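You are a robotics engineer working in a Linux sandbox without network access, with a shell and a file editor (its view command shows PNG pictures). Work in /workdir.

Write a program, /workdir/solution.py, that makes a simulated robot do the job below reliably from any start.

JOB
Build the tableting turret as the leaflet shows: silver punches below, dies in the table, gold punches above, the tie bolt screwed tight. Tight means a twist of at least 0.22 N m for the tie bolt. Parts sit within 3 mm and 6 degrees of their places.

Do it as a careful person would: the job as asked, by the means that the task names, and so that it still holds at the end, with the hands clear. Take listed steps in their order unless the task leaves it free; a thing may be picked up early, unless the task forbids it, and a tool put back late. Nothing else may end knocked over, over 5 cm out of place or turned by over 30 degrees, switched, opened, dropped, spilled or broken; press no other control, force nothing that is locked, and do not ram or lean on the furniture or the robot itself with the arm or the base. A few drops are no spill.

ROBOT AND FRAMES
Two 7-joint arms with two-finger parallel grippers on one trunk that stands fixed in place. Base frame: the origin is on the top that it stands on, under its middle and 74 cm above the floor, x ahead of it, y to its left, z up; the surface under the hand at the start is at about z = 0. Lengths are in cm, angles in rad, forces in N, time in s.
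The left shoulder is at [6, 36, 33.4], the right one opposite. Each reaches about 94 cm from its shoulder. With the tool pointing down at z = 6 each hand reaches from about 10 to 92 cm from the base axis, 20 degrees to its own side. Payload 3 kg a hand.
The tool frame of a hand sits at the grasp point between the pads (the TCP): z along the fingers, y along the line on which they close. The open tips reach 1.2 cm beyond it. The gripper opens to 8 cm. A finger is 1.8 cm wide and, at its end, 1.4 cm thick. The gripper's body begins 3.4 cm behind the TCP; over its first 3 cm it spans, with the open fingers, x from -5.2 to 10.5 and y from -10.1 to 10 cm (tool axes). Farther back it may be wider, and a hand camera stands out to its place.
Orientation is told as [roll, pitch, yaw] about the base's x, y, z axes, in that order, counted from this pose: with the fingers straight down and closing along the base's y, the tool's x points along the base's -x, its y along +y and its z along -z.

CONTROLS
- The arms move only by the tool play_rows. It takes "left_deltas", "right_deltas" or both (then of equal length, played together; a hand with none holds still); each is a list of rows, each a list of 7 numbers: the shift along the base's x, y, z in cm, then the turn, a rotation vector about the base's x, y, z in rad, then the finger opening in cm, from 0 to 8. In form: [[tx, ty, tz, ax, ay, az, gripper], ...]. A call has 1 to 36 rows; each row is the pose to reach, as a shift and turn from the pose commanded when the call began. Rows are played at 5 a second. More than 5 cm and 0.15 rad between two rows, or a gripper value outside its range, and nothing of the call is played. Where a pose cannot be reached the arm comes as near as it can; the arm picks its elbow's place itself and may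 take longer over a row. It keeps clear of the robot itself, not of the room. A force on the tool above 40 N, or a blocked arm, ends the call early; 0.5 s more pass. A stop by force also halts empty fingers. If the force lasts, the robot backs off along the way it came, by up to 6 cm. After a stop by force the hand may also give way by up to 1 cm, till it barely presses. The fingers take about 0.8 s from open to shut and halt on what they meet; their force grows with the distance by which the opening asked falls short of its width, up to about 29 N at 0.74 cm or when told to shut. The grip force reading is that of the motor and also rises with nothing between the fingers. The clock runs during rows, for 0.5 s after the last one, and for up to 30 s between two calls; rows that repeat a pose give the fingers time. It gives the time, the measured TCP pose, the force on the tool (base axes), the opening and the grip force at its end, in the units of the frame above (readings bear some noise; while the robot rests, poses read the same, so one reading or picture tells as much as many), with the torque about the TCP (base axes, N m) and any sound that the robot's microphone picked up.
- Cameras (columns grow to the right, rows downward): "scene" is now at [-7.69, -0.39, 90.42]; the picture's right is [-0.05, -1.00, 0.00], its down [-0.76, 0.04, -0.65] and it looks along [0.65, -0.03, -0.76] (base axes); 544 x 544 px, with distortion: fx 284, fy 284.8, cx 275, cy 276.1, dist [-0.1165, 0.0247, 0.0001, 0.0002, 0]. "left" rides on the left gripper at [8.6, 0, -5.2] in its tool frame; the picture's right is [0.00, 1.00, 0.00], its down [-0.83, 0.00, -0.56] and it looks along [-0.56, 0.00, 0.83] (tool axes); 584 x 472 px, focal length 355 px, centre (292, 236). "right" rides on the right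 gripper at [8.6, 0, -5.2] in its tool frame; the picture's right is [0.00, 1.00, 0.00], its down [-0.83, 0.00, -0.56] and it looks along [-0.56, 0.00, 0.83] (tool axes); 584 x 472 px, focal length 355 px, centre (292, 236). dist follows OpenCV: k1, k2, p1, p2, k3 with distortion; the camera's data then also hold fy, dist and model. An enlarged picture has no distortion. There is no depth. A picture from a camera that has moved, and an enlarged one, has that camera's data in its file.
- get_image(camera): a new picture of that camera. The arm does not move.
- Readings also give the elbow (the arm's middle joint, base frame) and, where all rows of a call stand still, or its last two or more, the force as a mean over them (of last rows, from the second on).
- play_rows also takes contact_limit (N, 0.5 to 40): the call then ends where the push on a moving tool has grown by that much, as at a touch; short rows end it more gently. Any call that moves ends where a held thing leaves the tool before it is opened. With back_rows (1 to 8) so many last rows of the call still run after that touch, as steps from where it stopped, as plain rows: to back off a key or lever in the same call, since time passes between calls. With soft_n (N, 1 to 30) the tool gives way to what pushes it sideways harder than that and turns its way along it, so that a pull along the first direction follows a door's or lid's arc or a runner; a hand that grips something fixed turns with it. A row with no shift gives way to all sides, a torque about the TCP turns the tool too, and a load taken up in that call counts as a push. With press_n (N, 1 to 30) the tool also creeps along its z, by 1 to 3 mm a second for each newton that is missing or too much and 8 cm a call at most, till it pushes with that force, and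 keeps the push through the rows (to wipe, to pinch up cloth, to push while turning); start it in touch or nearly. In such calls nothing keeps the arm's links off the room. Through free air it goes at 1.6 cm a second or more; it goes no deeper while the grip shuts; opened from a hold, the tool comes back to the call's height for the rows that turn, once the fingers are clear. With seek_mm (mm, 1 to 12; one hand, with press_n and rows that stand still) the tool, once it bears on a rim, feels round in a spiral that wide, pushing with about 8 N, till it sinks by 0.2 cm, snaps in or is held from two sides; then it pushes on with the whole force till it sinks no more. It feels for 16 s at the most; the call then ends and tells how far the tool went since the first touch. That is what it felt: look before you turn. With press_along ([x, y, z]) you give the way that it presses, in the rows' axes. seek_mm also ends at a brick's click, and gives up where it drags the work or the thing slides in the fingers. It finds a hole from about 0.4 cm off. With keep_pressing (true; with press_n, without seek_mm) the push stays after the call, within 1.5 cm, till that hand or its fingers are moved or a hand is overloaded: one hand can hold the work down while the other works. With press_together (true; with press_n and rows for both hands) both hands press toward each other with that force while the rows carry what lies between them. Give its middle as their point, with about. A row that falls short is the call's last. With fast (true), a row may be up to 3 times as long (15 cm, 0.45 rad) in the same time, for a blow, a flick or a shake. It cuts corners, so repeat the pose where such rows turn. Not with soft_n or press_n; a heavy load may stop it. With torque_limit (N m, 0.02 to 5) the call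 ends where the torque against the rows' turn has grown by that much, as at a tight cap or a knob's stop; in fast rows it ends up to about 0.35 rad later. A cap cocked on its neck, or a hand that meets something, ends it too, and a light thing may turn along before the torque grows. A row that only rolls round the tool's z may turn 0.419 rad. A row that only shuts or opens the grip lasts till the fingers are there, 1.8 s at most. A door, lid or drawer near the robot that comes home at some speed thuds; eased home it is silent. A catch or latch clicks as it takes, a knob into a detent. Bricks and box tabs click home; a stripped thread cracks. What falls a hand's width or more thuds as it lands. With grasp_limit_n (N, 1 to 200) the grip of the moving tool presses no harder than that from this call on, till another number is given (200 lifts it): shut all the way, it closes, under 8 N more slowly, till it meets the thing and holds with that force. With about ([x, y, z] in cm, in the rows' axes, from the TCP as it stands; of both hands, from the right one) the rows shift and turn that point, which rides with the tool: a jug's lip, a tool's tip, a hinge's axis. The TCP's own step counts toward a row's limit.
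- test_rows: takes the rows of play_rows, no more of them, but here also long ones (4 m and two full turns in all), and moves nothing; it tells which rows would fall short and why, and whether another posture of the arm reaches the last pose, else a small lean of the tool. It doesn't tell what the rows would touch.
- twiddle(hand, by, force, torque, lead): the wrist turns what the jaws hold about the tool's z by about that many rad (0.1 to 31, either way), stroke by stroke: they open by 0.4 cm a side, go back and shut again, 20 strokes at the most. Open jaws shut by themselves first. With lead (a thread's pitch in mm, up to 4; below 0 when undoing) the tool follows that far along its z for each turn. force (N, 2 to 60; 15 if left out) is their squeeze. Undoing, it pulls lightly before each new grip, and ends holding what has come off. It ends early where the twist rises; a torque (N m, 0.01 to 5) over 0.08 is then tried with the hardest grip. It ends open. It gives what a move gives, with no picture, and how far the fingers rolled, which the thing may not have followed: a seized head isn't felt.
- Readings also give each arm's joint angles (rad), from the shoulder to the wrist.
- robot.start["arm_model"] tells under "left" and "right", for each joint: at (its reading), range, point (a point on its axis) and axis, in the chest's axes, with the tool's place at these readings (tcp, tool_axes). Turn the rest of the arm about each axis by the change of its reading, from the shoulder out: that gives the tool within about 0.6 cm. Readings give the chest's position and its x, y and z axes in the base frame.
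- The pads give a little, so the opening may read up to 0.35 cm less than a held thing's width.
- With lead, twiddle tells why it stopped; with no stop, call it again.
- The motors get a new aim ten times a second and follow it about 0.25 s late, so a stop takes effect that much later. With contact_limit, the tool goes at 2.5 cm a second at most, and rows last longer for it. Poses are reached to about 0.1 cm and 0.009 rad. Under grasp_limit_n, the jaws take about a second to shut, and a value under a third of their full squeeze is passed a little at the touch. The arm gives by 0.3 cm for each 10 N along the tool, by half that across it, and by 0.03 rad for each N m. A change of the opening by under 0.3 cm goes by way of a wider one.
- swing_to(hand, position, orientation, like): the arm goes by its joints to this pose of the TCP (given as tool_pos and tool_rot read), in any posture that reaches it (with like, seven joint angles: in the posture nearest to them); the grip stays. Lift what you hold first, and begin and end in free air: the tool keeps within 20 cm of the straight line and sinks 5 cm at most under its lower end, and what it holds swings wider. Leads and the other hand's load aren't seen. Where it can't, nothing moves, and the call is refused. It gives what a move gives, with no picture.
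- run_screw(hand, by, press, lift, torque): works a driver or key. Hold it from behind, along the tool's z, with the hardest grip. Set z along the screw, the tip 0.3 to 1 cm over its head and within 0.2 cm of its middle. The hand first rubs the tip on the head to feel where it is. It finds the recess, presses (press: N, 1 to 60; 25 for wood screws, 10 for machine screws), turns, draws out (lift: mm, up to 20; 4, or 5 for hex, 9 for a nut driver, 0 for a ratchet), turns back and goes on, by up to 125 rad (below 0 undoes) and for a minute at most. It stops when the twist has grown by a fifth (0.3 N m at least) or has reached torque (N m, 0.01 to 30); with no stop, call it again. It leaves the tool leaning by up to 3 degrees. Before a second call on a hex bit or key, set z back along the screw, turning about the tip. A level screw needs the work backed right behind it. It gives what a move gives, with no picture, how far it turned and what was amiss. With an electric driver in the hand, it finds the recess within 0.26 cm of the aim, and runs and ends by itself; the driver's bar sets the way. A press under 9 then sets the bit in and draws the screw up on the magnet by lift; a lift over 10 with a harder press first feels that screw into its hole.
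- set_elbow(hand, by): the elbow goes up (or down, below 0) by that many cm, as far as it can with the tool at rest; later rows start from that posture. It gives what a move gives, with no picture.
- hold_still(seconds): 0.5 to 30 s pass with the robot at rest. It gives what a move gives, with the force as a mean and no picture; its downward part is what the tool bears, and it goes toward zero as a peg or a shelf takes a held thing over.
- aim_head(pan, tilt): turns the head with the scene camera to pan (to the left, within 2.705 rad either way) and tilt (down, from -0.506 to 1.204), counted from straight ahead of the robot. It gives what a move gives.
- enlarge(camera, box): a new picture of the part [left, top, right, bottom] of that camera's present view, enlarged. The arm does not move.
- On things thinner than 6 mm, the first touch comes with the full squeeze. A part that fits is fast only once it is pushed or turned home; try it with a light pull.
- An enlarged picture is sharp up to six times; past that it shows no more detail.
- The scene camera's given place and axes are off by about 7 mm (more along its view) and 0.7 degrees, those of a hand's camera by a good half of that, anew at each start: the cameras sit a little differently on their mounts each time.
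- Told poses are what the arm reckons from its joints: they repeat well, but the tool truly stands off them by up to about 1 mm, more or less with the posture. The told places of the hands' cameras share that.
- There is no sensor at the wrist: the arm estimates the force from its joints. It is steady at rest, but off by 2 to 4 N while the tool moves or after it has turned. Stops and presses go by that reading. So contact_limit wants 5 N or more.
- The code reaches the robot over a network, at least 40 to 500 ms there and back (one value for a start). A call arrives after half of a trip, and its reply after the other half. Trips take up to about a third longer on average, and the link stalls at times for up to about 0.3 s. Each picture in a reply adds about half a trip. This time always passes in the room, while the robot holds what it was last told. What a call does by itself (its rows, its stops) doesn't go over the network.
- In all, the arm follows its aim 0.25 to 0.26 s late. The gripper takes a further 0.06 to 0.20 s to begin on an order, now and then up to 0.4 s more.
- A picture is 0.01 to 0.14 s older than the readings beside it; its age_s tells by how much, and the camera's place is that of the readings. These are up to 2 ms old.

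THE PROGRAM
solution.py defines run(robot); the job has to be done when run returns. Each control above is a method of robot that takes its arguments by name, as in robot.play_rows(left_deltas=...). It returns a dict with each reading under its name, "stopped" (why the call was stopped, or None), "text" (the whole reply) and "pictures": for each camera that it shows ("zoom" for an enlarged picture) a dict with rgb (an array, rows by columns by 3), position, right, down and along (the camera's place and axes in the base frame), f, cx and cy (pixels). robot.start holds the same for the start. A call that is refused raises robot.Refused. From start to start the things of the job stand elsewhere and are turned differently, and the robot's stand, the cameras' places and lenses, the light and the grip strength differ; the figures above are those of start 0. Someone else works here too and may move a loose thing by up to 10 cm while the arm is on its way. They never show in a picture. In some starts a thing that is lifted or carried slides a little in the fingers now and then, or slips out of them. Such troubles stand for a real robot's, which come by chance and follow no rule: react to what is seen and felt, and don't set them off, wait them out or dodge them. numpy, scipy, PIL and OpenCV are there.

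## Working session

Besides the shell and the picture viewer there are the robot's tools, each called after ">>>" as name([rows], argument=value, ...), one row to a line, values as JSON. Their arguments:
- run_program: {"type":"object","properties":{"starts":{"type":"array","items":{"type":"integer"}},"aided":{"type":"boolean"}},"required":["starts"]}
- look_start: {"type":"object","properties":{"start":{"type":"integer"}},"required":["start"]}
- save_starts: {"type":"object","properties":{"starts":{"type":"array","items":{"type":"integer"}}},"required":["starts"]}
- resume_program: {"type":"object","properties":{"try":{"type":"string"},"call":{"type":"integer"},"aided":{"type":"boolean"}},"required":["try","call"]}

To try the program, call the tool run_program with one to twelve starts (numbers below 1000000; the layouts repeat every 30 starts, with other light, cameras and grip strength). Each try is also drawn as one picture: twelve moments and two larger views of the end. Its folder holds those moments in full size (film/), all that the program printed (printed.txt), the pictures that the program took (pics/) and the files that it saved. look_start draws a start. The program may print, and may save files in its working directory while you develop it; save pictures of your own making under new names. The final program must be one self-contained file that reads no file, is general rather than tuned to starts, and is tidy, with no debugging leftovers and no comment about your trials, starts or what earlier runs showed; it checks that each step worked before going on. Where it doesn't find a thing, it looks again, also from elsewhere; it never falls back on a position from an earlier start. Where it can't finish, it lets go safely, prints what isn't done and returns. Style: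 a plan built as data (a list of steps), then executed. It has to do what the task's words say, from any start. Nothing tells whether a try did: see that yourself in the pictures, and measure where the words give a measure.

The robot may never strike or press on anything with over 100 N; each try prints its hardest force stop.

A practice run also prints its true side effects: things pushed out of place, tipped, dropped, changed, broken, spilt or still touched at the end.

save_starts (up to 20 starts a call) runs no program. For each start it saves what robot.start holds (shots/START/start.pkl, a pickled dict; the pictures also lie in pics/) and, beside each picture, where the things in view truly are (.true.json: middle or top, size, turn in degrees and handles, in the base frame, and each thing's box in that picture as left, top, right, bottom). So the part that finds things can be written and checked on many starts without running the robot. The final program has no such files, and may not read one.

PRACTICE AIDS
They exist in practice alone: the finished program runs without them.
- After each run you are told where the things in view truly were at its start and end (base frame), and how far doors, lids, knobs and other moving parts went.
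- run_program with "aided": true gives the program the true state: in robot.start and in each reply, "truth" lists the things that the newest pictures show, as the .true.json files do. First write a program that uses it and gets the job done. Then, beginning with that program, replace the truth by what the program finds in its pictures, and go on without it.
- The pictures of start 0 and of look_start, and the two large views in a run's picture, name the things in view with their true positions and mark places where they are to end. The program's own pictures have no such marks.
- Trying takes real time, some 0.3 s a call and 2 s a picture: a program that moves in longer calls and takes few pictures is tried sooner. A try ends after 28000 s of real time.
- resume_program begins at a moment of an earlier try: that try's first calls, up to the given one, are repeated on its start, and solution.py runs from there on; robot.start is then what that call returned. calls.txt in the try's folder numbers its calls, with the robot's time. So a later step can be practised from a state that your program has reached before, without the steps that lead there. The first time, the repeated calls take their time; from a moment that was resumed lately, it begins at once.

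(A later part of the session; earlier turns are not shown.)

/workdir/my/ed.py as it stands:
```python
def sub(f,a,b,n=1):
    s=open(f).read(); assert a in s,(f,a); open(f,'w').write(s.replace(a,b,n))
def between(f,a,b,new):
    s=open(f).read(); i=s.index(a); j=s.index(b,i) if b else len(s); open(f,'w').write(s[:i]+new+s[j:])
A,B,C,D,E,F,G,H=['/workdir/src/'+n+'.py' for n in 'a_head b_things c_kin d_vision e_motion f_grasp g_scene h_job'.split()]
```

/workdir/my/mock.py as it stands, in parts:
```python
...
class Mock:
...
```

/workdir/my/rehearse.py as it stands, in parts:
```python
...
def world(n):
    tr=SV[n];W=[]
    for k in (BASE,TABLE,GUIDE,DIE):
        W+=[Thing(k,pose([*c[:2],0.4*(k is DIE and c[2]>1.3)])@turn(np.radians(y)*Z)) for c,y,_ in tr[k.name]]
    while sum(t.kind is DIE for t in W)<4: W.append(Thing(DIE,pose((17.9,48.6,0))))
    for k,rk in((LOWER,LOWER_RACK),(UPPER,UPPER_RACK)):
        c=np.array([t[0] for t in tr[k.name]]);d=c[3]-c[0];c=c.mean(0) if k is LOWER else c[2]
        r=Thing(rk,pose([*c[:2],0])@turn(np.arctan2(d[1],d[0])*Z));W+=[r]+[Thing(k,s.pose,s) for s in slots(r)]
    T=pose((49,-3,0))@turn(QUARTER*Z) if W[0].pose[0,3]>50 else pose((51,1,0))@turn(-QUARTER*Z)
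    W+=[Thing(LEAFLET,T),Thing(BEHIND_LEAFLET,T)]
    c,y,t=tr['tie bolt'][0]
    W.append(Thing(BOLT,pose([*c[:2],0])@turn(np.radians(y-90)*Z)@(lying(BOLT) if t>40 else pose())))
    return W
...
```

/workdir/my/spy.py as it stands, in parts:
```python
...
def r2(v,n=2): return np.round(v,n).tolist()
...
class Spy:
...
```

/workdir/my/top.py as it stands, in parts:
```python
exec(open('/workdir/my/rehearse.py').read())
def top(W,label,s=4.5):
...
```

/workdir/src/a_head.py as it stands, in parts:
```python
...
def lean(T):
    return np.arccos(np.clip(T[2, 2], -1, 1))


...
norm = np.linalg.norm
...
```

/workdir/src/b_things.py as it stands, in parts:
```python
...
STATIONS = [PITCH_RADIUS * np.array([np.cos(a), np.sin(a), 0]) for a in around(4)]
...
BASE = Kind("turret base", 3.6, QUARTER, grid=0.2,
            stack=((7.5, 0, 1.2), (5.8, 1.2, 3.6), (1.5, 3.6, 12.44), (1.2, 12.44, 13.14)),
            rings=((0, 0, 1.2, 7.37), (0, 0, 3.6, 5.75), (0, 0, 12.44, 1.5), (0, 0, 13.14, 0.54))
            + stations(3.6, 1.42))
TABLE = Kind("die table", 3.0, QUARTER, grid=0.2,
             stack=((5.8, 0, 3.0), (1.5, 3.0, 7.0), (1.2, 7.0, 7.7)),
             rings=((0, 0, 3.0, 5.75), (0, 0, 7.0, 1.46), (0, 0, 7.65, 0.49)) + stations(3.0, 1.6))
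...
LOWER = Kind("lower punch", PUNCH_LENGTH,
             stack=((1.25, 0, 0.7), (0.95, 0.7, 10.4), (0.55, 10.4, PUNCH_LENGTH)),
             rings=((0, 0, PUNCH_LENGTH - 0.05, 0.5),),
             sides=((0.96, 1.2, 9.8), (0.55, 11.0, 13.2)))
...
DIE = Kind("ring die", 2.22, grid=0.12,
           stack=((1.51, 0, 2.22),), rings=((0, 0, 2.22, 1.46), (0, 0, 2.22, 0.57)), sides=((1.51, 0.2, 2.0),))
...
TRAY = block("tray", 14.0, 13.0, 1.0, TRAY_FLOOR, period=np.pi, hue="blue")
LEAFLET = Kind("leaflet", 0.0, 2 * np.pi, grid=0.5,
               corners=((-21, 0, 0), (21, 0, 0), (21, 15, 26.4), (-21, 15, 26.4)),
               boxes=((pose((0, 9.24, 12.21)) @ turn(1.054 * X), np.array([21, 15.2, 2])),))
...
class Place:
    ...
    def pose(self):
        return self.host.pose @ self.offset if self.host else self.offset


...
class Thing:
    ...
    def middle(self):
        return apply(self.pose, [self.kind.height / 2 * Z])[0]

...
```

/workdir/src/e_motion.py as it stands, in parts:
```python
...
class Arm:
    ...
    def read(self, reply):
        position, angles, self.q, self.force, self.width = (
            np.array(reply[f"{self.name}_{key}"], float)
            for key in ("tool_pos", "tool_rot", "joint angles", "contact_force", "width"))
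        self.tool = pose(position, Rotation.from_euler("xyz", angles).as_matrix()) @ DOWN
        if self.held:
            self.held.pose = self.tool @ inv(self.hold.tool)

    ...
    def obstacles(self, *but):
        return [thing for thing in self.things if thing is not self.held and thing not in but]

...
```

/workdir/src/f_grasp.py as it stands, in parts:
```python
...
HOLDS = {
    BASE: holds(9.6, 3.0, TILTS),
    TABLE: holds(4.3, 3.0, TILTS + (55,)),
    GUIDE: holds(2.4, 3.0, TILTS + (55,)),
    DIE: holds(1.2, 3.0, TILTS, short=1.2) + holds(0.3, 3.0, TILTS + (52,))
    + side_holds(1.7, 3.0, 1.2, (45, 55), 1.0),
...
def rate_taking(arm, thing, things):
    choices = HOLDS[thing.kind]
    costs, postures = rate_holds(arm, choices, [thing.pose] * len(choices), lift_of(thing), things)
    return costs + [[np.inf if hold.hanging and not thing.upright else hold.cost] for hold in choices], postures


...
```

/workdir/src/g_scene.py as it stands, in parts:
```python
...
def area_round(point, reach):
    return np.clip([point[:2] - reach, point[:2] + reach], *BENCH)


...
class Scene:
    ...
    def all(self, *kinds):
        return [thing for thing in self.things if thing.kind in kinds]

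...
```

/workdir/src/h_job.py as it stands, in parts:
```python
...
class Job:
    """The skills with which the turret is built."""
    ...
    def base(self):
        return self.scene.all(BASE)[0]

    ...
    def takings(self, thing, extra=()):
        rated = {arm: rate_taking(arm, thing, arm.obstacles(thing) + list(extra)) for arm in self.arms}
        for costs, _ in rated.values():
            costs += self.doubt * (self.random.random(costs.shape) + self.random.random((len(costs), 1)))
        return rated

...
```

```bash
cd /workdir; tail -n 12 runs/019_start9/debug.txt | cut -c1-330; echo; sed -n '13,400p' runs/019_start2/debug.txt | cut -c1-200 | sed 's/cpu[0-9]*//; s/np.float64//g; s/[, ]\+/ /g' | tr -d "'()"
```

```text
[40 86s cpu48] punch guide [([78.7, 23.3, 2.2], 20, 0.95), ([83.6, 21.0, 2.2], 20, 0.34), ([76.5, 18.4, 2.2], 20, 0.29)]
[40 86s cpu50] tray [([76.4, -35.2, 0.5], 88, 0.97), ([76.5, -31.6, 0.5], 87, 0.5)]
[40 86s cpu55] ring die [([54.8, -35.3, 1.1], 0, 0.96), ([60.5, -41.0, 1.1], 0, 0.94), ([88.0, -25.5, 1.1], 0, 0.91), ([77.3, -37.7, 1.5], 0, 0.89), ([77.0, 26.8, 1.1], 0, 0.6)]
[40 86s cpu103] tie bolt [([68.1, 40.2, 1.2], -11, 0.7), ([77.4, -41.8, 1.2], 0, 0.6), ([42.0, 17.9, 1.5], 179, 0.59)]
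[40 86s cpu110] calibrated 116 [[0.34, 0.31, -0.29, 0.31, 0.46, 0.44, 0.13], [-0.03, 0.09, -0.32, 0.92, -0.05, -0.27, -0.05]]
[40 86s cpu110] STEP bring the turret base within reach
[40 86s cpu111] take turret base [82.5, -1.5, 6.6] left cost 1.21 w 3.0 tilt 30
[42 119s cpu111]    seen 0.94 moved [-0.03, -0.03, 0.0] ('off', [-0.07, -0.04, -0.03], 'tilt', 0, 'yaw', np.float64(-0.5))
[45 124s cpu111]    shut 2.99 err [-0.01, -0.02, -0.01] F [-0.2, -2.3, 0.0]
[46 125s cpu111] TROUBLE the turret base did not come up
[47 126s cpu111]     # play_rows ['stopped in row 1 (left hand): the held thing left the tool; the commanded pose is now the measured one']
[49 129s cpu111] STEP bring the turret base within reach

[40 87s ] STEP bring the turret base within reach
[40 87s ] take turret base [77.5 -1.1 6.6] left cost 0.7 w 3.0 tilt 15
[42 119s ] seen 0.94 moved [0.0 0.04 -0.0] off [0.08 0.04 -0.03] tilt 0 yaw 0.2
[45 124s ] shut 2.97 err [-0.03 -0.02 0.02] F [-1.1 -0.9 1.9]
[46 126s ] put [72.5 -3.6 -0.0] cost 0.11
[48 127s ] held off [0.1 0.04 0.05] tilt 1 yaw -1.9 w 2.97 F [-0.6 -0.6 -23.3]
[50 131s ] lowered; left 0.13 err [-0.09 -0.04] F [-0.2 0.6 -21.2]
[53 135s ] rest 0.93 moved [-0.09 0.01 -0.0] off [0.18 0.01 -0.03] tilt 0 yaw -1.7
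[53 135s ] STEP lay out the parts within reach
[53 135s ] STEP fit lower punch 1 of 4
[53 135s ] take lower punch [62.6 -14.9 7.5] left cost 0.62 w 1.1 tilt 15
[55 148s ] seen 0.94 moved [-0.06 -0.0 -0.0] off [0.04 0.02 -0.03] tilt 0
[58 153s ] shut 1.08 err [0.01 0.01 -0.06] F [0.7 1.2 0.9]
[59 154s ] put [76.1 -2.9 1.2] cost 0.18
[62 158s ] held off [-0.02 0.05 0.0] tilt 0 w 1.08 F [0.9 -0.4 -2.3]
[62 158s ] host 0.72 0.95 moved [-0.07 -0.0 -0.0] off [0.02 0.02 -0.03] tilt 0 yaw -0.2
[65 164s ] lowered; left 0.01 err [0.03 0.0] F [-1.9 0.2 2.5]
[68 167s ] rest 0.87 moved [0.01 0.07 -0.04] off [-0.04 0.03 -0.03] tilt 0
[68 167s ] STEP fit lower punch 2 of 4
[68 167s ] take lower punch [61.8 -20.3 7.5] left cost 0.56 w 1.1 tilt 0
[70 173s ] seen 0.93 moved [0.08 0.08 -0.0] off [0.09 0.07 -0.03] tilt 0
[73 178s ] shut 1.08 err [-0.02 -0.01 -0.0] F [1.7 -2.4 0.9]
[74 180s ] put [71.6 0.1 1.2] cost 0.21
[77 183s ] held off [0.01 0.11 0.05] tilt 0 w 1.08 F [-0.1 -0.5 -1.5]
[77 183s ] host 0.73 0.99 moved [0.09 -0.08 -0.0] off [0.11 -0.06 -0.03] tilt 0 yaw -0.3
[80 188s ] lowered; left 0.02 err [-0.0 -0.01] F [0.8 1.2 3.0]
[83 191s ] rest 0.95 moved [-0.0 -0.0 -0.0] off [0.11 -0.03 -0.03] tilt 0
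[83 191s ] STEP fit lower punch 3 of 4
[83 191s ] take lower punch [61.0 -25.8 7.5] left cost 0.69 w 1.1 tilt 15
[85 196s ] seen 0.85 moved [0.08 0.04 -0.0] off [0.13 0.06 -0.03] tilt 0
[88 200s ] shut 1.08 err [-0.04 -0.04 -0.0] F [-3.4 -0.4 1.6]
[89 202s ] put [73.1 -7.4 1.2] cost 0.2
[92 205s ] held off [0.0 -0.0 0.04] tilt 0 w 1.08 F [-2.4 0.3 -2.0]
[92 205s ] host 0.45 0.78 moved [0.03 0.1 -0.0] off [0.14 0.04 -0.03] tilt 0 yaw -0.1
[95 211s ] lowered; left -0.02 err [0.01 -0.05] F [-1.3 2.6 4.2]
[98 214s ] rest 0.9 moved [-0.03 -0.01 -0.02] off [0.16 0.01 -0.03] tilt 0
[98 214s ] STEP fit lower punch 4 of 4
[98 214s ] take lower punch [60.3 -31.2 7.5] right cost 0.83 w 1.1 tilt 0
[102 222s ] seen 0.95 moved [0.15 0.07 -0.0] off [0.22 0.04 -0.03] tilt 0
[105 227s ] shut 1.08 err [0.06 -0.04 -0.0] F [-1.3 0.7 0.9]
[106 228s ] put [68.7 -4.3 1.2] cost 0.29
[109 231s ] held off [0.19 0.07 0.03] tilt 0 w 1.08 F [0.2 2.2 -2.4]
[109 231s ] host 0.63 0.95 moved [-0.12 -0.12 -0.0] off [0.03 -0.08 -0.03] tilt 0 yaw -0.2
[112 236s ] lowered; left 0.01 err [0.09 0.07] F [0.3 -0.2 4.0]
[115 239s ] rest 0.96 moved [0.0 -0.02 -0.1] off [0.09 0.01 -0.03] tilt 0
[115 239s ] STEP fit the die table
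[115 239s ] take die table [75.5 -18.6 3.8] right cost 0.21 w 3.0 tilt 0
[118 244s ] seen 0.97 moved [-0.0 -0.02 0.0] off [0.03 -0.07 -0.05] tilt 0 yaw 0.2
[121 249s ] shut 2.99 err [-0.07 0.02 0.04] F [1.4 -0.5 0.6]
[122 250s ] put [72.3 -3.7 12.4] cost 0.13
[125 253s ] held off [-0.01 -0.0 0.01] tilt 0 yaw -0.1 w 2.99 F [-0.4 -2.1 -7.2]
[125 253s ] host 0.39 0.77 moved [0.01 0.04 -0.0] off [0.03 -0.04 -0.03] tilt 0 yaw -0.1
[128 258s ] lowered; left -0.04 err [0.01 -0.02] F [0.2 -1.6 -4.5]
[131 261s ] rest 0.98 moved [-0.04 0.01 -0.0] off [0.03 -0.04 -0.01] tilt 0 yaw -0.1
[131 261s ] STEP fit ring die 1 of 4
[131 261s ] take ring die [74.0 -36.6 1.5] right cost 0.98 w 3.0 tilt 0
[133 268s ] seen 0.97 moved [-0.02 -0.01 -0.0] off [0.06 -0.01 0.01] tilt 0
[136 273s ] shut 2.9 err [0.04 -0.02 0.04] F [0.8 -1.7 -0.9]
[137 274s ] put [76.1 -2.9 13.2] cost 0.69
[140 277s ] held off [-0.03 -0.03 0.05] tilt 0 w 2.9 F [0.0 -0.3 -1.4]
[140 277s ] host 0.88 0.97 moved [-0.07 0.03 -0.0] off [-0.04 -0.01 -0.01] tilt 0 yaw -0.3
[143 282s ] lowered; left -0.01 err [0.01 -0.02] F [-0.1 -0.8 -0.9]
[146 284s ] rest 0.71 moved [0.0 -0.01 0.1] off [-0.0 -0.01 0.03] tilt 0
[146 284s ] STEP fit ring die 2 of 4
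[146 284s ] take ring die [86.7 -36.1 1.1] right cost 1.34 w 3.0 tilt 15
[148 289s ] seen 0.98 moved [-0.06 -0.04 -0.0] off [-0.07 -0.04 0.01] tilt 0
[151 294s ] shut 2.93 err [0.02 0.02 0.04] F [-0.8 0.8 0.1]
[152 295s ] put [71.6 0.1 13.2] cost 0.69
[155 300s ] held off [-0.05 0.03 -0.01] tilt 0 w 2.93 F [0.0 0.5 -0.1]
[155 300s ] host 0.69 0.98 moved [0.0 -0.01 -0.0] off [-0.04 -0.02 -0.01] tilt 0 yaw -0.0
[158 304s ] lowered; left -0.02 err [-0.0 -0.03] F [0.3 0.5 -1.2]
[161 306s ] rest 0.95 moved [-0.01 -0.0 -0.11] off [-0.06 0.01 0.03] tilt 0
[161 306s ] STEP fit ring die 3 of 4
[161 306s ] take ring die [51.3 -37.1 1.1] right cost 1.39 w 3.0 tilt 15
[164 313s ] seen 0.89 moved [-0.02 -0.05 -0.0] off [0.0 -0.03 0.01] tilt 0
[167 318s ] shut 2.93 err [-0.04 -0.02 0.04] F [-0.7 1.7 -0.6]
[168 319s ] put [73.0 -7.3 13.2] cost 0.7
[171 322s ] held off [0.02 -0.05 -0.06] tilt 0 w 2.93 F [-1.4 1.2 -1.6]
[171 322s ] host 0.92 0.95 moved [0.03 -0.01 0.0] off [-0.01 -0.03 -0.01] tilt 0 yaw -0.2
[174 327s ] lowered; left -0.01 err [0.02 0.03] F [0.1 1.1 -0.9]
[177 330s ] rest 0.91 moved [-0.01 0.0 -0.27] off [0.01 -0.06 0.03] tilt 0
[177 330s ] STEP fit ring die 4 of 4
[177 330s ] take ring die [88.7 -13.2 1.1] right cost 3.03 w 3.0 tilt 45
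[180 335s ] seen 1.0 moved [-0.02 0.0 0.0] off [0.04 -0.05 0.01] tilt 0
[183 340s ] shut 2.93 err [0.01 0.01 -0.01] F [1.5 0.2 -0.2]
[184 341s ] put [68.6 -4.3 13.2] cost 0.89
[188 346s ] held off [0.0 -0.01 0.03] tilt 0 w 2.93 F [-0.2 1.3 -1.0]
[188 346s ] host 0.81 0.99 moved [0.02 -0.06 0.0] off [0.02 -0.09 -0.01] tilt 0 yaw -0.2
[190 349s ] lowered; left 0.83 err [-0.04 0.03] F [0.7 0.2 -1.5]
[191 359s ] # play_rows [the right tool went since the first touch: [-0.09 -0.18 0.0] stopped in row 3 right hand: it sank and bears again or is held from two sides; the commanded p
[191 359s ] lowered; left -0.22 err [0.0 0.0] F [1.6 1.6 0.3]
[194 362s ] rest 1.0 moved [-0.01 -0.02 0.15] off [-0.02 0.1 0.03] tilt 0
[194 362s ] STEP fit the punch guide
[194 362s ] take punch guide [86.2 23.6 2.2] left cost 1.39 w 3.0 tilt 15
[198 370s ] seen 0.97 moved [0.13 -0.02 0.0] off [0.18 -0.06 0.0] tilt 0 yaw -0.2
[201 375s ] shut 2.97 err [-0.03 0.05 0.06] F [-0.8 2.1 2.5]
[202 376s ] put [72.3 -3.7 19.4] cost 0.26
[205 380s ] held off [-0.07 -0.24 0.01] tilt 0 yaw -0.1 w 2.97 F [4.0 -0.8 -5.1]
[205 380s ] host 0.46 0.86 moved [0.08 0.06 0.0] off [0.1 0.07 -0.01] tilt 0 yaw 0.4
[207 385s ] lowered; left 0.54 err [-0.02 -0.07] F [1.8 -1.2 -3.2]
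[208 388s ] # play_rows [the left tool went since the first touch: [-0.03 -0.13 -0.57] stopped in row 3 left hand: it sank and bears again or is held from two sides; the commanded p
[209 389s ] lowered; left -0.03 err [-0.01 0.02] F [-1.5 -0.1 3.0]
[212 392s ] rest 0.95 moved [-0.02 0.04 -0.08] off [0.1 -0.03 0.04] tilt 0 yaw 0.4
[212 392s ] STEP fit the tie bolt
[212 392s ] take tie bolt [59.1 33.4 1.2] left cost 1.09 w 3.5 tilt 75
[214 398s ] seen 0.75 moved [-0.21 0.01 0.0] off [-0.13 -0.01 0.01] tilt 83
[217 404s ] shut 3.5 err [-0.0 0.0 0.03] F [2.7 0.6 -0.7]
[218 405s ] put [72.4 -3.6 13.0] cost 0.54
[221 409s ] held off [-0.04 0.0 0.09] tilt 1 w 3.5 F [-0.5 5.5 2.0]
[221 409s ] host 0.0 0.0 moved [0.0 0.0 0.0] off [0.1 -0.03 0.04] tilt 0 yaw 0.4
[224 419s ] lowered; left 0.07 err [-0.09 0.01] F [-1.4 1.9 -0.2]
[227 422s ] rest 0.66 moved [-0.01 -0.01 0.01] off [0.1 -0.03 0.05] tilt 0
[227 422s ] STEP screw the tie bolt tight
[230 428s ] host 0.65 0.99 moved [-0.06 -0.03 0.0] off [0.04 -0.07 0.04] tilt 0 yaw 0.4
[233 497s ] # twiddle [fingers rolled: 18.5 strokes: 7]
[234 555s ] # twiddle [fingers rolled: 7.051 strokes: 6 stopped: the twist at the wrist rose to the torque asked for]
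[236 556s ] rest 0.77 moved [0.01 -0.0 -0.03] off [0.04 -0.07 0.03] tilt 0
[236 556s ] STEP fit upper punch 1 of 4
[236 556s ] take upper punch [61.4 7.6 7.5] right cost 1.01 w 2.5 tilt 15
[239 564s ] seen 0.86 moved [-0.15 0.23 -0.0] off [-0.02 0.29 -0.03] tilt 0
[242 568s ] shut 2.46 err [-0.0 0.01 -0.01] F [-0.3 0.5 1.0]
[243 570s ] put [76.1 -2.9 14.5] cost 0.21
[246 575s ] held off [-0.24 -0.04 -0.02] tilt 0 w 2.46 F [-0.1 1.0 -3.1]
[246 575s ] host 0.59 0.96 moved [-0.01 -0.02 0.0] off [0.03 -0.09 0.04] tilt 0 yaw -0.7
[249 582s ] lowered; left 0.68 err [-0.02 0.05] F [-3.1 0.8 -3.1]
[252 585s ] rest 0.92 moved [0.0 0.04 0.11] off [0.06 -0.15 0.01] tilt 0
[252 585s ] STEP fit upper punch 2 of 4
[252 585s ] take upper punch [61.7 13.1 7.5] right cost 0.33 w 1.9 tilt 0
[254 591s ] seen 0.93 moved [-0.2 0.03 -0.0] off [-0.04 0.08 -0.03] tilt 0
[257 596s ] shut 1.85 err [-0.0 0.01 -0.0] F [0.3 0.2 -0.4]
[258 597s ] put [73.1 -7.4 14.5] cost 0.21
[261 601s ] held off [-0.04 0.01 0.01] tilt 0 w 1.85 F [-0.9 2.5 -4.0]
[261 601s ] host 0.53 0.98 moved [0.03 0.02 0.0] off [0.06 -0.08 0.04] tilt 0 yaw -0.4
[264 608s ] lowered; left -0.03 err [-0.02 0.05] F [-1.5 0.6 0.3]
[267 611s ] rest 0.95 moved [-0.01 -0.0 -0.03] off [0.02 -0.1 0.01] tilt 0
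[267 611s ] STEP fit upper punch 3 of 4
[267 611s ] take upper punch [61.2 2.0 7.5] right cost 0.72 w 1.9 tilt 0
[270 620s ] seen 0.93 moved [0.02 -0.13 -0.0] off [0.11 -0.1 -0.03] tilt 0
[273 625s ] shut 1.85 err [-0.02 -0.02 -0.03] F [0.1 -1.7 -0.9]
[274 627s ] put [71.6 0.0 14.5] cost 0.41
[277 632s ] held off [-0.01 0.21 0.02] tilt 0 w 1.85 F [1.9 0.5 -5.7]
[277 632s ] host 0.44 0.83 moved [-0.02 -0.02 -0.0] off [0.04 -0.09 0.04] tilt 0 yaw 0.1
[280 640s ] lowered; left 0.84 err [-0.02 0.06] F [0.8 1.0 -1.4]
[283 642s ] rest 0.87 moved [0.03 0.01 0.53] off [-0.06 0.02 -0.79] tilt 2
[285 644s ] rest 0.81 moved [0.03 -0.0 0.54] off [-0.06 0.02 -0.79] tilt 2
[287 648s ] TROUBLE the upper punch did not come to rest at its place
[287 648s ] STEP fit upper punch 3 of 4
```

```bash
cd /workdir; tail -n 5 runs/019_start9/calls.txt | cut -c1-200; python - <<'EOF'
import pickle
for run,ks in(('019_start9',range(44,49)),('019_start2',range(44,50)),('019_start7',range(44,51))):
  L=pickle.load(open(f'runs/{run}/log.pkl','rb'))['log']
  for i in ks:
    k,a,r=L[i]
    if k!='get_image': print(i+1,k,[r['left_'+x] for x in('tool_pos','tool_rot','contact_force','moment','width','grip_force')],r['stopped'])
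  print()
EOF
for s in 13 7; do grep -E 'lowered|held|#|rest' runs/019_start$s/debug.txt | awk '/held/{h=$0} /lowered/{print}' | grep -vE 'left -?0\.[01]' | cut -c1-100; grep -E 'held' runs/019_start$s/debug.txt | grep -o '\[[-0-9., ]*\], .tilt' | tr -d "\n,'" | sed 's/tilt//g'; echo;  grep -E ' rest ' runs/019_start$s/debug.txt | awk '{printf "%s/%s ", $5,$9}'; echo; done
```

```text
45 124.0 s play_rows
46 125.2 s play_rows
47 126.4 s play_rows
48 127.9 s play_rows
49 129.2 s play_rows
45 play_rows [[82.42, -1.56, 11.08], [0.002, 0.526, 2.817], [-0.2, -2.3, 0.0], [-0.01, 0.07, -0.01], 2.99, 21.1] None
46 play_rows [[82.38, -1.47, 13.08], [0.005, 0.52, 2.819], [4.1, 2.1, -28.8], [0.23, 0.31, 0.01], 2.96, 20.8] None
47 play_rows [[82.45, -1.56, 14.82], [0.004, 0.525, 2.819], [0.6, 1.5, 0.6], [-0.13, 0.15, -0.21], 0.0, 16.7] stopped in row 1 (left hand): the held thing left the tool; the commanded pose is now the measured one
48 play_rows [[82.44, -1.56, 14.77], [0.004, 0.525, 2.819], [0.8, 1.6, 0.7], [-0.1, 0.18, -0.19], 2.99, 0.1] None
49 play_rows [[80.05, -0.73, 19.08], [0.004, 0.525, 2.819], [0.5, 0.5, 0.4], [-0.01, 0.03, -0.12], 2.99, 0.1] None

45 play_rows [[77.45, -1.08, 11.01], [-0.002, 0.26, 2.777], [-1.1, -0.9, 1.9], [0.33, 0.12, -0.17], 2.97, 27.4] None
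46 play_rows [[77.5, -1.0, 13.99], [0.0, 0.258, 2.777], [-1.1, -1.2, -23.1], [0.21, -0.14, -0.12], 2.97, 28.4] None
47 swing_to [[72.48, -3.56, 13.99], [-0.002, 0.26, 2.777], [-0.6, -0.6, -23.3], [0.16, -0.27, 0.01], 2.97, 28.7] None
49 play_rows [[72.44, -3.59, 12.18], [0.0, 0.26, 2.777], [-1.3, -1.8, -21.9], [0.15, -0.14, -0.14], 2.97, 27.6] None
50 play_rows [[72.37, -3.63, 11.14], [0.002, 0.264, 2.775], [-0.2, 0.6, -21.2], [0.01, 0.03, 0.02], 2.97, 28.2] stopped in row 8 (left hand): the force on the tool changed by as much as was asked; the commanded pose now lies on the row's line, as far along as the tool got

45 play_rows [[76.22, -0.07, 10.81], [0.0, -0.002, -2.709], [-0.5, -0.3, -0.2], [0.55, 0.26, 0.07], 2.98, 37.7] None
46 play_rows [[76.31, -0.11, 13.89], [-0.002, -0.005, -2.707], [-1.0, -0.5, -23.9], [0.19, -0.02, -0.13], 2.98, 37.5] None
47 swing_to [[72.37, 2.85, 13.99], [-0.002, -0.005, -2.707], [0.6, -1.2, -24.3], [0.35, 0.05, -0.01], 2.98, 37.8] None
49 play_rows [[72.23, 2.89, 12.03], [-0.002, -0.005, -2.707], [-0.2, -1.3, -23.9], [0.32, 0.03, -0.07], 2.98, 37.9] None
50 play_rows [[72.27, 2.83, 10.8], [0.002, -0.004, -2.709], [-1.7, 0.4, -18.2], [-0.11, -0.09, -0.08], 2.98, 38.4] stopped in row 8 (left hand): the force on the tool changed by as much as was asked; the commanded pose now lies on the row's line, as far along as the tool got
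51 play_rows [[72.25, 2.9, 10.53], [0.0, -0.004, -2.707], [-0.1, -0.4, 1.1], [0.01, -0.03, 0.08], 4.48, 0.2] None

[186 379s cpu157]    lowered; left 2.82 err [-0.0, 0.08] F [0.1, 0.1, -0.4]
[187 386s cpu157]    lowered; left -0.2 err [0.0, 0.0] F [-0.4, -1.0, 0.9]
[225 459s cpu165]    lowered; left 1.07 err [0.03, -0.07] F [-0.5, 0.3, 2.2]
[250 623s cpu170]    lowered; left 0.74 err [-0.05, 0.02] F [-1.4, 0.4, -3.3]
[297 709s cpu179]    lowered; left 0.67 err [0.0, -0.04] F [0.5, -0.4, -4.4]
[-0.02 -0.01 0.03] [0.02 0.01 -0.08] [-0.03 -0.03 0.0] [0.06 0.0 0.06] [-0.09 0.06 -0.07] [-0.07 0.0 -0.0] [0.04 0.09 -0.01] [0.06 0.1 0.07] [-0.14 0.08 0.07] [0.04 0.01 -0.01] [0.03 -0.07 0.14] [-0.09 0.0 -0.02] [0.01 0.11 -0.02] [0.03 0.09 0.06] [-0.07 0.11 -0.03] 
0.92/0.02] 0.86/0.1] 0.91/-0.01] 0.89/0.07] 0.93/0.08] 0.84/-0.27] 0.69/0.0] 1.0/-0.1] 0.95/-0.03] 0.94/0.04] 0.78/-0.02] 0.85/0.12] 0.97/0.08] 0.94/0.05] 0.95/0.08] 0.91/0.07] 
[194 418s cpu154]    lowered; left 0.99 err [0.05, 0.0] F [0.6, -0.8, 0.0]
[-0.04 -0.05 0.05] [-0.16 0.01 0.04] [0.09 0.02 0.09] [0.03 0.04 0.05] [0.07 -0.04 0.06] [-0.04 0.02 -0.06] [0.06 0.05 0.04] [0.06 -0.16 0.04] [0.0 -0.17 0.0] [-0.13 -0.07 0.07] [-0.01 0.11 -0.04] [0.05 0.06 -0.01] [0.0 0.19 0.05] [0.03 0.07 0.05] [-0.01 0.07 0.03] [-0.03 0.09 0.04] 
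0.97/-0.0] 0.92/-0.13] 0.96/-0.11] 0.78/0.01] 0.94/-0.09] 0.98/0.01] 0.62/-0.11] 0.81/0.21] 0.98/-0.04] 0.92/-0.07] 0.96/0.02] 0.77/0.07] 0.89/0.08] 0.94/-0.09] 0.92/0.03] 0.94/-0.02] 0.94/0.01] 
```

View /workdir/runs/019_start7/film.png

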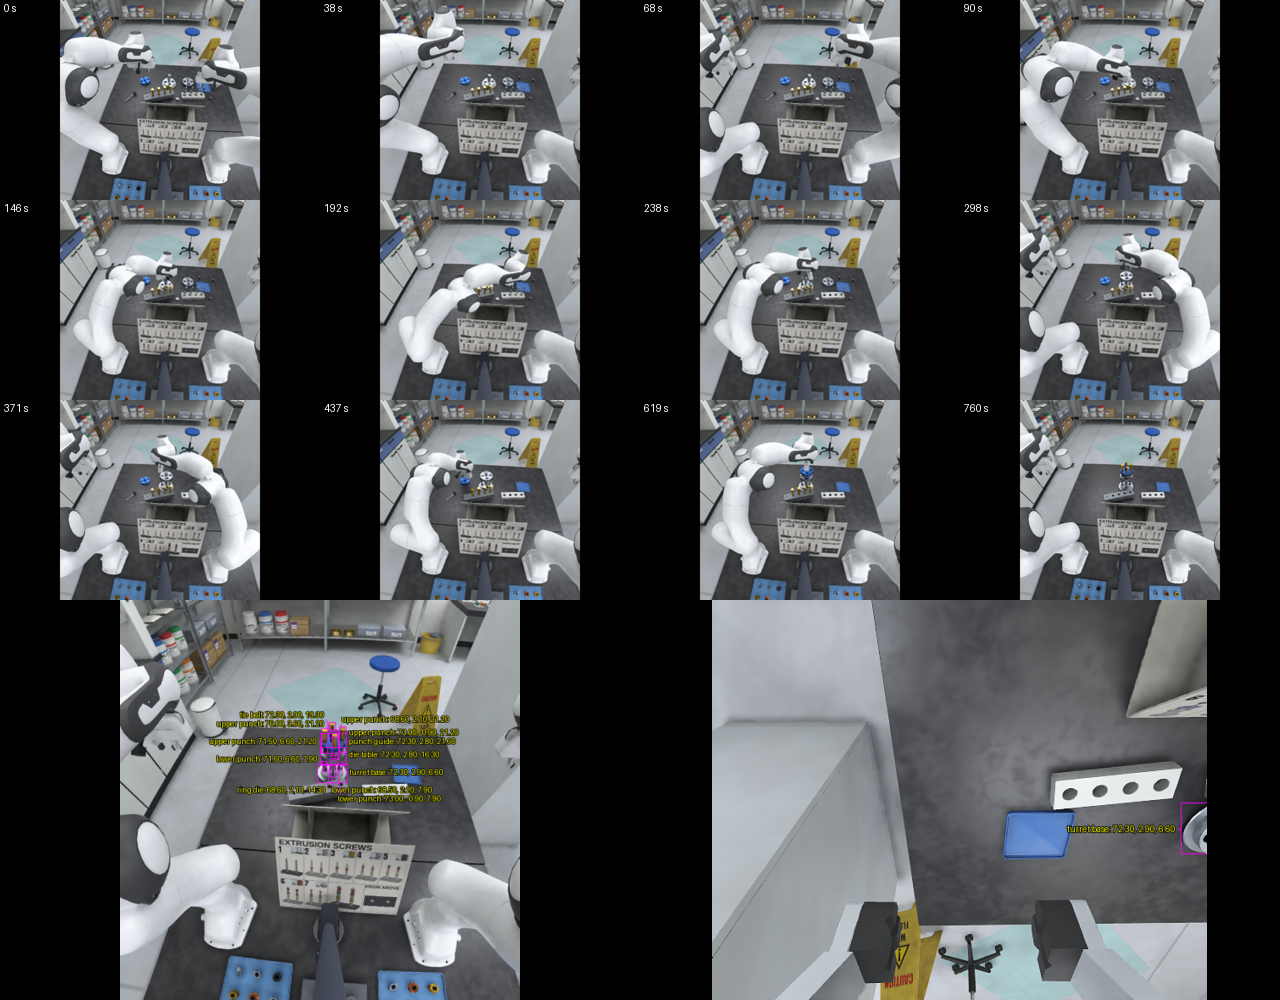

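```bash
cd /workdir; export OMP_NUM_THREADS=1 OPENBLAS_NUM_THREADS=1; python - <<'EOF'
exec(open('my/ed.py').read())
sub('my/rehearse.py',"    W+=[Thing(LEAFLET,T)","""    for f in glob.glob(f'/workdir/runs/*_start{n}/world.pkl'):
        w=dict(pickle.load(open(f,'rb')));T=w['leaflet'];W.append(Thing(TRAY,w['tray']))
    W+=[Thing(LEAFLET,T)""")
EOF
cat > my/t12.py <<'EOF'
exec(open('/workdir/my/rehearse.py').read())
OUT=open('/dev/null','w')
def mk(n):
    j=Job(Spy(Mock(n)));j.things+=world(n);j.scene.zone=area_round(np.array([76 if j.base.pose[0,3]>50 else 25,0]),np.array([36,60]));return j
def summ(t,r): return {a.name[0]:[(i,round(180-np.degrees(lean(HOLDS[t.kind][i].tool))),int(np.isfinite(c[i]).sum()),r2(c[i].min(),1)) for i in range(len(c)) if np.isfinite(c[i]).any()] for a,(c,_) in r.items()}
def why(j,t):
    print(t.kind.name,r2(t.middle,1),'now',summ(t,j.takings(t)))
    print('   alone',summ(t,{a:rate_taking(a,t,[]) for a in j.arms}))
    n0=sum(np.isfinite(c).sum() for c,_ in j.takings(t).values())
    for o in j.things:
        if o is not t and norm(o.middle-t.middle)<40:
            r={a:rate_taking(a,t,a.obstacles(t,o)) for a in j.arms}
            if sum(np.isfinite(c).sum() for c,_ in r.values())>n0: print('   w/o',o.kind.name,r2(o.middle,0),summ(t,r))
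if sys.argv[0].endswith('t12.py'):
  for n,k,p in((4,TABLE,(90,-5)),(11,DIE,(88,-6)),(18,DIE,(88,-8)),(21,DIE,(93,-31)),(29,DIE,(88,-18)),(14,DIE,(7,23)),(27,TABLE,(90,-12))):
    j=mk(n);print(n,end=' ');why(j,min(j.scene.all(k),key=lambda t:norm(t.middle[:2]-p)))
  j=mk(24);print(r2(j.base.middle))
  for t in j.scene.all(DIE): print(r2(t.middle),summ(t,j.takings(t)))
EOF
python my/t12.py
```

```text
4 die table [89.9, -5.3, 3.8] now {'l': [], 'r': []}
   alone {'l': [], 'r': [(3, 45, 3, 1.6), (6, 55, 3, 2.2)]}
11 ring die [88.3, -6.4, 1.1] now {'l': [], 'r': []}
   alone {'l': [], 'r': [(2, 30, 2, 1.5), (3, 45, 6, 1.5), (5, 30, 2, 1.6), (8, 30, 1, 2.2), (9, 45, 5, 1.8), (12, 52, 5, 2.2), (13, 45, 6, 2.2), (14, 55, 5, 2.2)]}
18 ring die [88.9, -7.9, 1.1] now {'l': [], 'r': []}
   alone {'l': [], 'r': [(2, 30, 2, 1.6), (3, 45, 6, 1.6), (5, 30, 2, 1.7), (9, 45, 5, 1.9), (12, 52, 5, 2.2), (13, 45, 5, 2.2), (14, 55, 5, 2.2)]}
21 ring die [93.7, -31.4, 1.1] now {'l': [], 'r': [(3, 45, 2, 3.0), (9, 45, 2, 3.8), (12, 52, 1, 3.0), (13, 45, 1, 3.6), (14, 55, 1, 2.8)]}
   alone {'l': [], 'r': [(3, 45, 5, 1.6), (9, 45, 5, 1.9), (12, 52, 3, 2.4), (13, 45, 5, 2.2), (14, 55, 3, 2.4)]}
   w/o lower punch [60.0, -28.0, 7.0] {'l': [], 'r': [(3, 45, 5, 2.0), (9, 45, 5, 2.4), (12, 52, 1, 3.0), (13, 45, 5, 2.6), (14, 55, 1, 2.8)]}
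29 ring die [87.7, -18.1, 1.1] now {'l': [], 'r': [(1, 15, 4, 1.1), (2, 30, 7, 0.9), (3, 45, 5, 1.4), (4, 15, 5, 1.3), (5, 30, 2, 1.0), (7, 15, 3, 1.5), (8, 30, 7, 1.1), (9, 45, 2, 1.7), (13, 45, 1, 2.0)]}
   alone {'l': [], 'r': [(1, 15, 4, 0.8), (2, 30, 8, 0.8), (3, 45, 9, 1.3), (4, 15, 5, 0.7), (5, 30, 8, 0.9), (7, 15, 4, 1.1), (8, 30, 8, 1.1), (9, 45, 9, 1.5), (10, 15, 5, 1.0), (12, 52, 9, 1.7), (13, 45, 9, 1.9), (14, 55, 9, 1.8)]}
   w/o die table [72.0, -19.0, 4.0] {'l': [], 'r': [(1, 15, 4, 1.1), (2, 30, 7, 0.8), (3, 45, 5, 1.3), (4, 15, 5, 1.1), (5, 30, 7, 0.9), (7, 15, 3, 1.5), (8, 30, 7, 1.1), (9, 45, 4, 1.5), (10, 15, 3, 1.5), (12, 52, 4, 1.7), (13, 45, 4, 1.9), (14, 55, 4, 1.8)]}
   w/o lower punch [56.0, -23.0, 7.0] {'l': [], 'r': [(1, 15, 4, 1.1), (2, 30, 7, 0.9), (3, 45, 6, 1.4), (4, 15, 5, 1.3), (5, 30, 2, 1.0), (7, 15, 3, 1.5), (8, 30, 7, 1.1), (9, 45, 4, 1.7), (13, 45, 2, 2.0)]}
   w/o lower punch [55.0, -18.0, 7.0] {'l': [], 'r': [(1, 15, 4, 1.1), (2, 30, 7, 0.9), (3, 45, 5, 1.4), (4, 15, 5, 1.3), (5, 30, 2, 1.0), (7, 15, 3, 1.5), (8, 30, 7, 1.1), (9, 45, 3, 1.7), (13, 45, 1, 2.0)]}
14 ring die [7.4, 23.0, 1.1] now {'l': [], 'r': []}
   alone {'l': [(12, 52, 9, 2.3), (13, 45, 6, 3.6), (14, 55, 11, 2.1)], 'r': []}
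   w/o arm pedestal [6.0, 36.0, 20.0] {'l': [(14, 55, 1, 3.4)], 'r': []}
27 die table [93.0, -12.5, 3.8] now {'l': [], 'r': []}
   alone {'l': [], 'r': [(6, 55, 1, 3.1)]}
[24.7, 2.8, 6.57]
[35.4, 46.3, 1.11] {'l': [(0, 0, 24, 1.4), (1, 15, 19, 0.8), (2, 30, 17, 0.9), (3, 45, 17, 1.1), (4, 15, 17, 0.9), (5, 30, 15, 1.0), (6, 0, 24, 1.6), (7, 15, 24, 1.0), (8, 30, 21, 1.1), (9, 45, 17, 1.3), (10, 15, 21, 1.1), (12, 52, 12, 1.5), (13, 45, 17, 1.7), (14, 55, 10, 1.6)], 'r': [(2, 30, 2, 2.4), (3, 45, 1, 2.0), (5, 30, 2, 2.4), (8, 30, 2, 3.2), (9, 45, 1, 2.5), (13, 45, 1, 2.8)]}
[39.2, 35.8, 1.11] {'l': [(0, 0, 8, 1.0), (1, 15, 6, 0.8), (2, 30, 7, 0.9), (3, 45, 9, 1.2), (4, 15, 9, 0.8), (5, 30, 7, 1.0), (6, 0, 8, 1.3), (7, 15, 6, 1.0), (8, 30, 8, 1.1), (9, 45, 9, 1.3), (10, 15, 9, 1.0), (12, 52, 6, 1.5), (13, 45, 9, 1.7), (14, 55, 5, 1.6)], 'r': [(0, 0, 8, 0.4), (1, 15, 1, 0.8), (4, 15, 1, 0.9), (6, 0, 8, 0.7), (7, 15, 1, 1.1), (10, 15, 1, 1.2)]}
[7.0, 7.5, 1.11] {'l': [(1, 15, 1, 2.3), (2, 30, 1, 1.8), (3, 45, 1, 2.0), (8, 30, 1, 1.7), (9, 45, 2, 2.1), (13, 45, 1, 2.8)], 'r': [(2, 30, 5, 1.1), (3, 45, 3, 1.2), (4, 15, 5, 1.2), (5, 30, 4, 1.0), (8, 30, 1, 1.1), (9, 45, 2, 1.3), (10, 15, 6, 1.5), (13, 45, 1, 1.7)]}
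[17.9, 48.6, 1.11] {'l': [(3, 45, 9, 1.7), (5, 30, 2, 3.6), (9, 45, 9, 1.9), (12, 52, 9, 1.8), (13, 45, 9, 2.2), (14, 55, 7, 1.8)], 'r': []}
```

```bash
cd /workdir; export OMP_NUM_THREADS=1 OPENBLAS_NUM_THREADS=1; cat > my/t13.py <<'EOF'
exec(open('/workdir/my/t12.py').read())
for n,k,p in((4,TABLE,(90,-5)),(11,DIE,(88,-6)),(18,DIE,(88,-8)),(27,TABLE,(90,-12))):
    j=mk(n);t=min(j.scene.all(k),key=lambda t:norm(t.middle[:2]-p));b=j.base
    j.things[:]=[o for o in j.things if o.kind not in(LOWER,BASE) and (o is t or o.kind is not TABLE)]
    t0=time.time();print(n,r2(b.middle,1),summ(t,j.takings(t)),time.time()-t0)
    for x in (78,74,70):
        print(x,[(y,r2(min(c.min() for c,_ in j.takings(t,[Thing(BASE,pose((x,y,0)))]+[Thing(LOWER,pose((x,y,1.2),b.pose[:3,:3])@pose(s)) for s in STATIONS]+[Thing(TABLE,pose((x,y,12.44)))]*(k is DIE)).values()),1)) for y in (-3,0,3,6,9,12)])
EOF
python my/t13.py; grep -A8 '^24 L' my/survey.txt | cut -c1-200 | grep -i die; python - <<'EOF'
import cv2,numpy as np
ims=[cv2.resize(cv2.imread(f'/workdir/shots/{n}/pics/000_scene.png')[160:544,0:544],None,fx=1.45,fy=1.45) for n in(14,24)]
cv2.imwrite('/workdir/my/m.png',np.hstack(ims))
EOF
```

```text
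4 [74.5, -3.0, 6.6] {'l': [], 'r': []} 0.6507234573364258
78 [(-3, inf), (0, inf), (3, inf), (6, inf), (9, inf), (12, inf)]
74 [(-3, inf), (0, inf), (3, inf), (6, inf), (9, inf), (12, inf)]
70 [(-3, inf), (0, inf), (3, inf), (6, inf), (9, inf), (12, inf)]
11 [81.9, 5.0, 6.6] {'l': [], 'r': []} 0.8782217502593994
78 [(-3, inf), (0, inf), (3, inf), (6, inf), (9, inf), (12, inf)]
74 [(-3, inf), (0, inf), (3, inf), (6, inf), (9, inf), (12, inf)]
70 [(-3, inf), (0, inf), (3, inf), (6, inf), (9, inf), (12, inf)]
18 [76.2, 0.1, 6.6] {'l': [], 'r': []} 0.6931109428405762
78 [(-3, inf), (0, inf), (3, inf), (6, inf), (9, inf), (12, inf)]
74 [(-3, inf), (0, inf), (3, inf), (6, inf), (9, inf), (12, inf)]
70 [(-3, inf), (0, inf), (3, inf), (6, inf), (9, inf), (12, inf)]
27 [74.5, -3.0, 6.6] {'l': [], 'r': []} 0.4137871265411377
78 [(-3, inf), (0, inf), (3, inf), (6, inf), (9, inf), (12, inf)]
74 [(-3, inf), (0, inf), (3, inf), (6, inf), (9, inf), (12, inf)]
70 [(-3, inf), (0, inf), (3, inf), (6, inf), (9, inf), (12, inf)]
     die table [([22.1, 20.3, 3.9], 4.0, 0)] {(11.6, 11.6, 7.7)}
     ring die [([35.4, 46.3, 1.1], 170.0, 0), ([39.2, 35.8, 1.1], -52.0, 0), ([7.0, 7.5, 1.1], 104.0, 0)] {(3.0, 3.0, 2.2)}
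```

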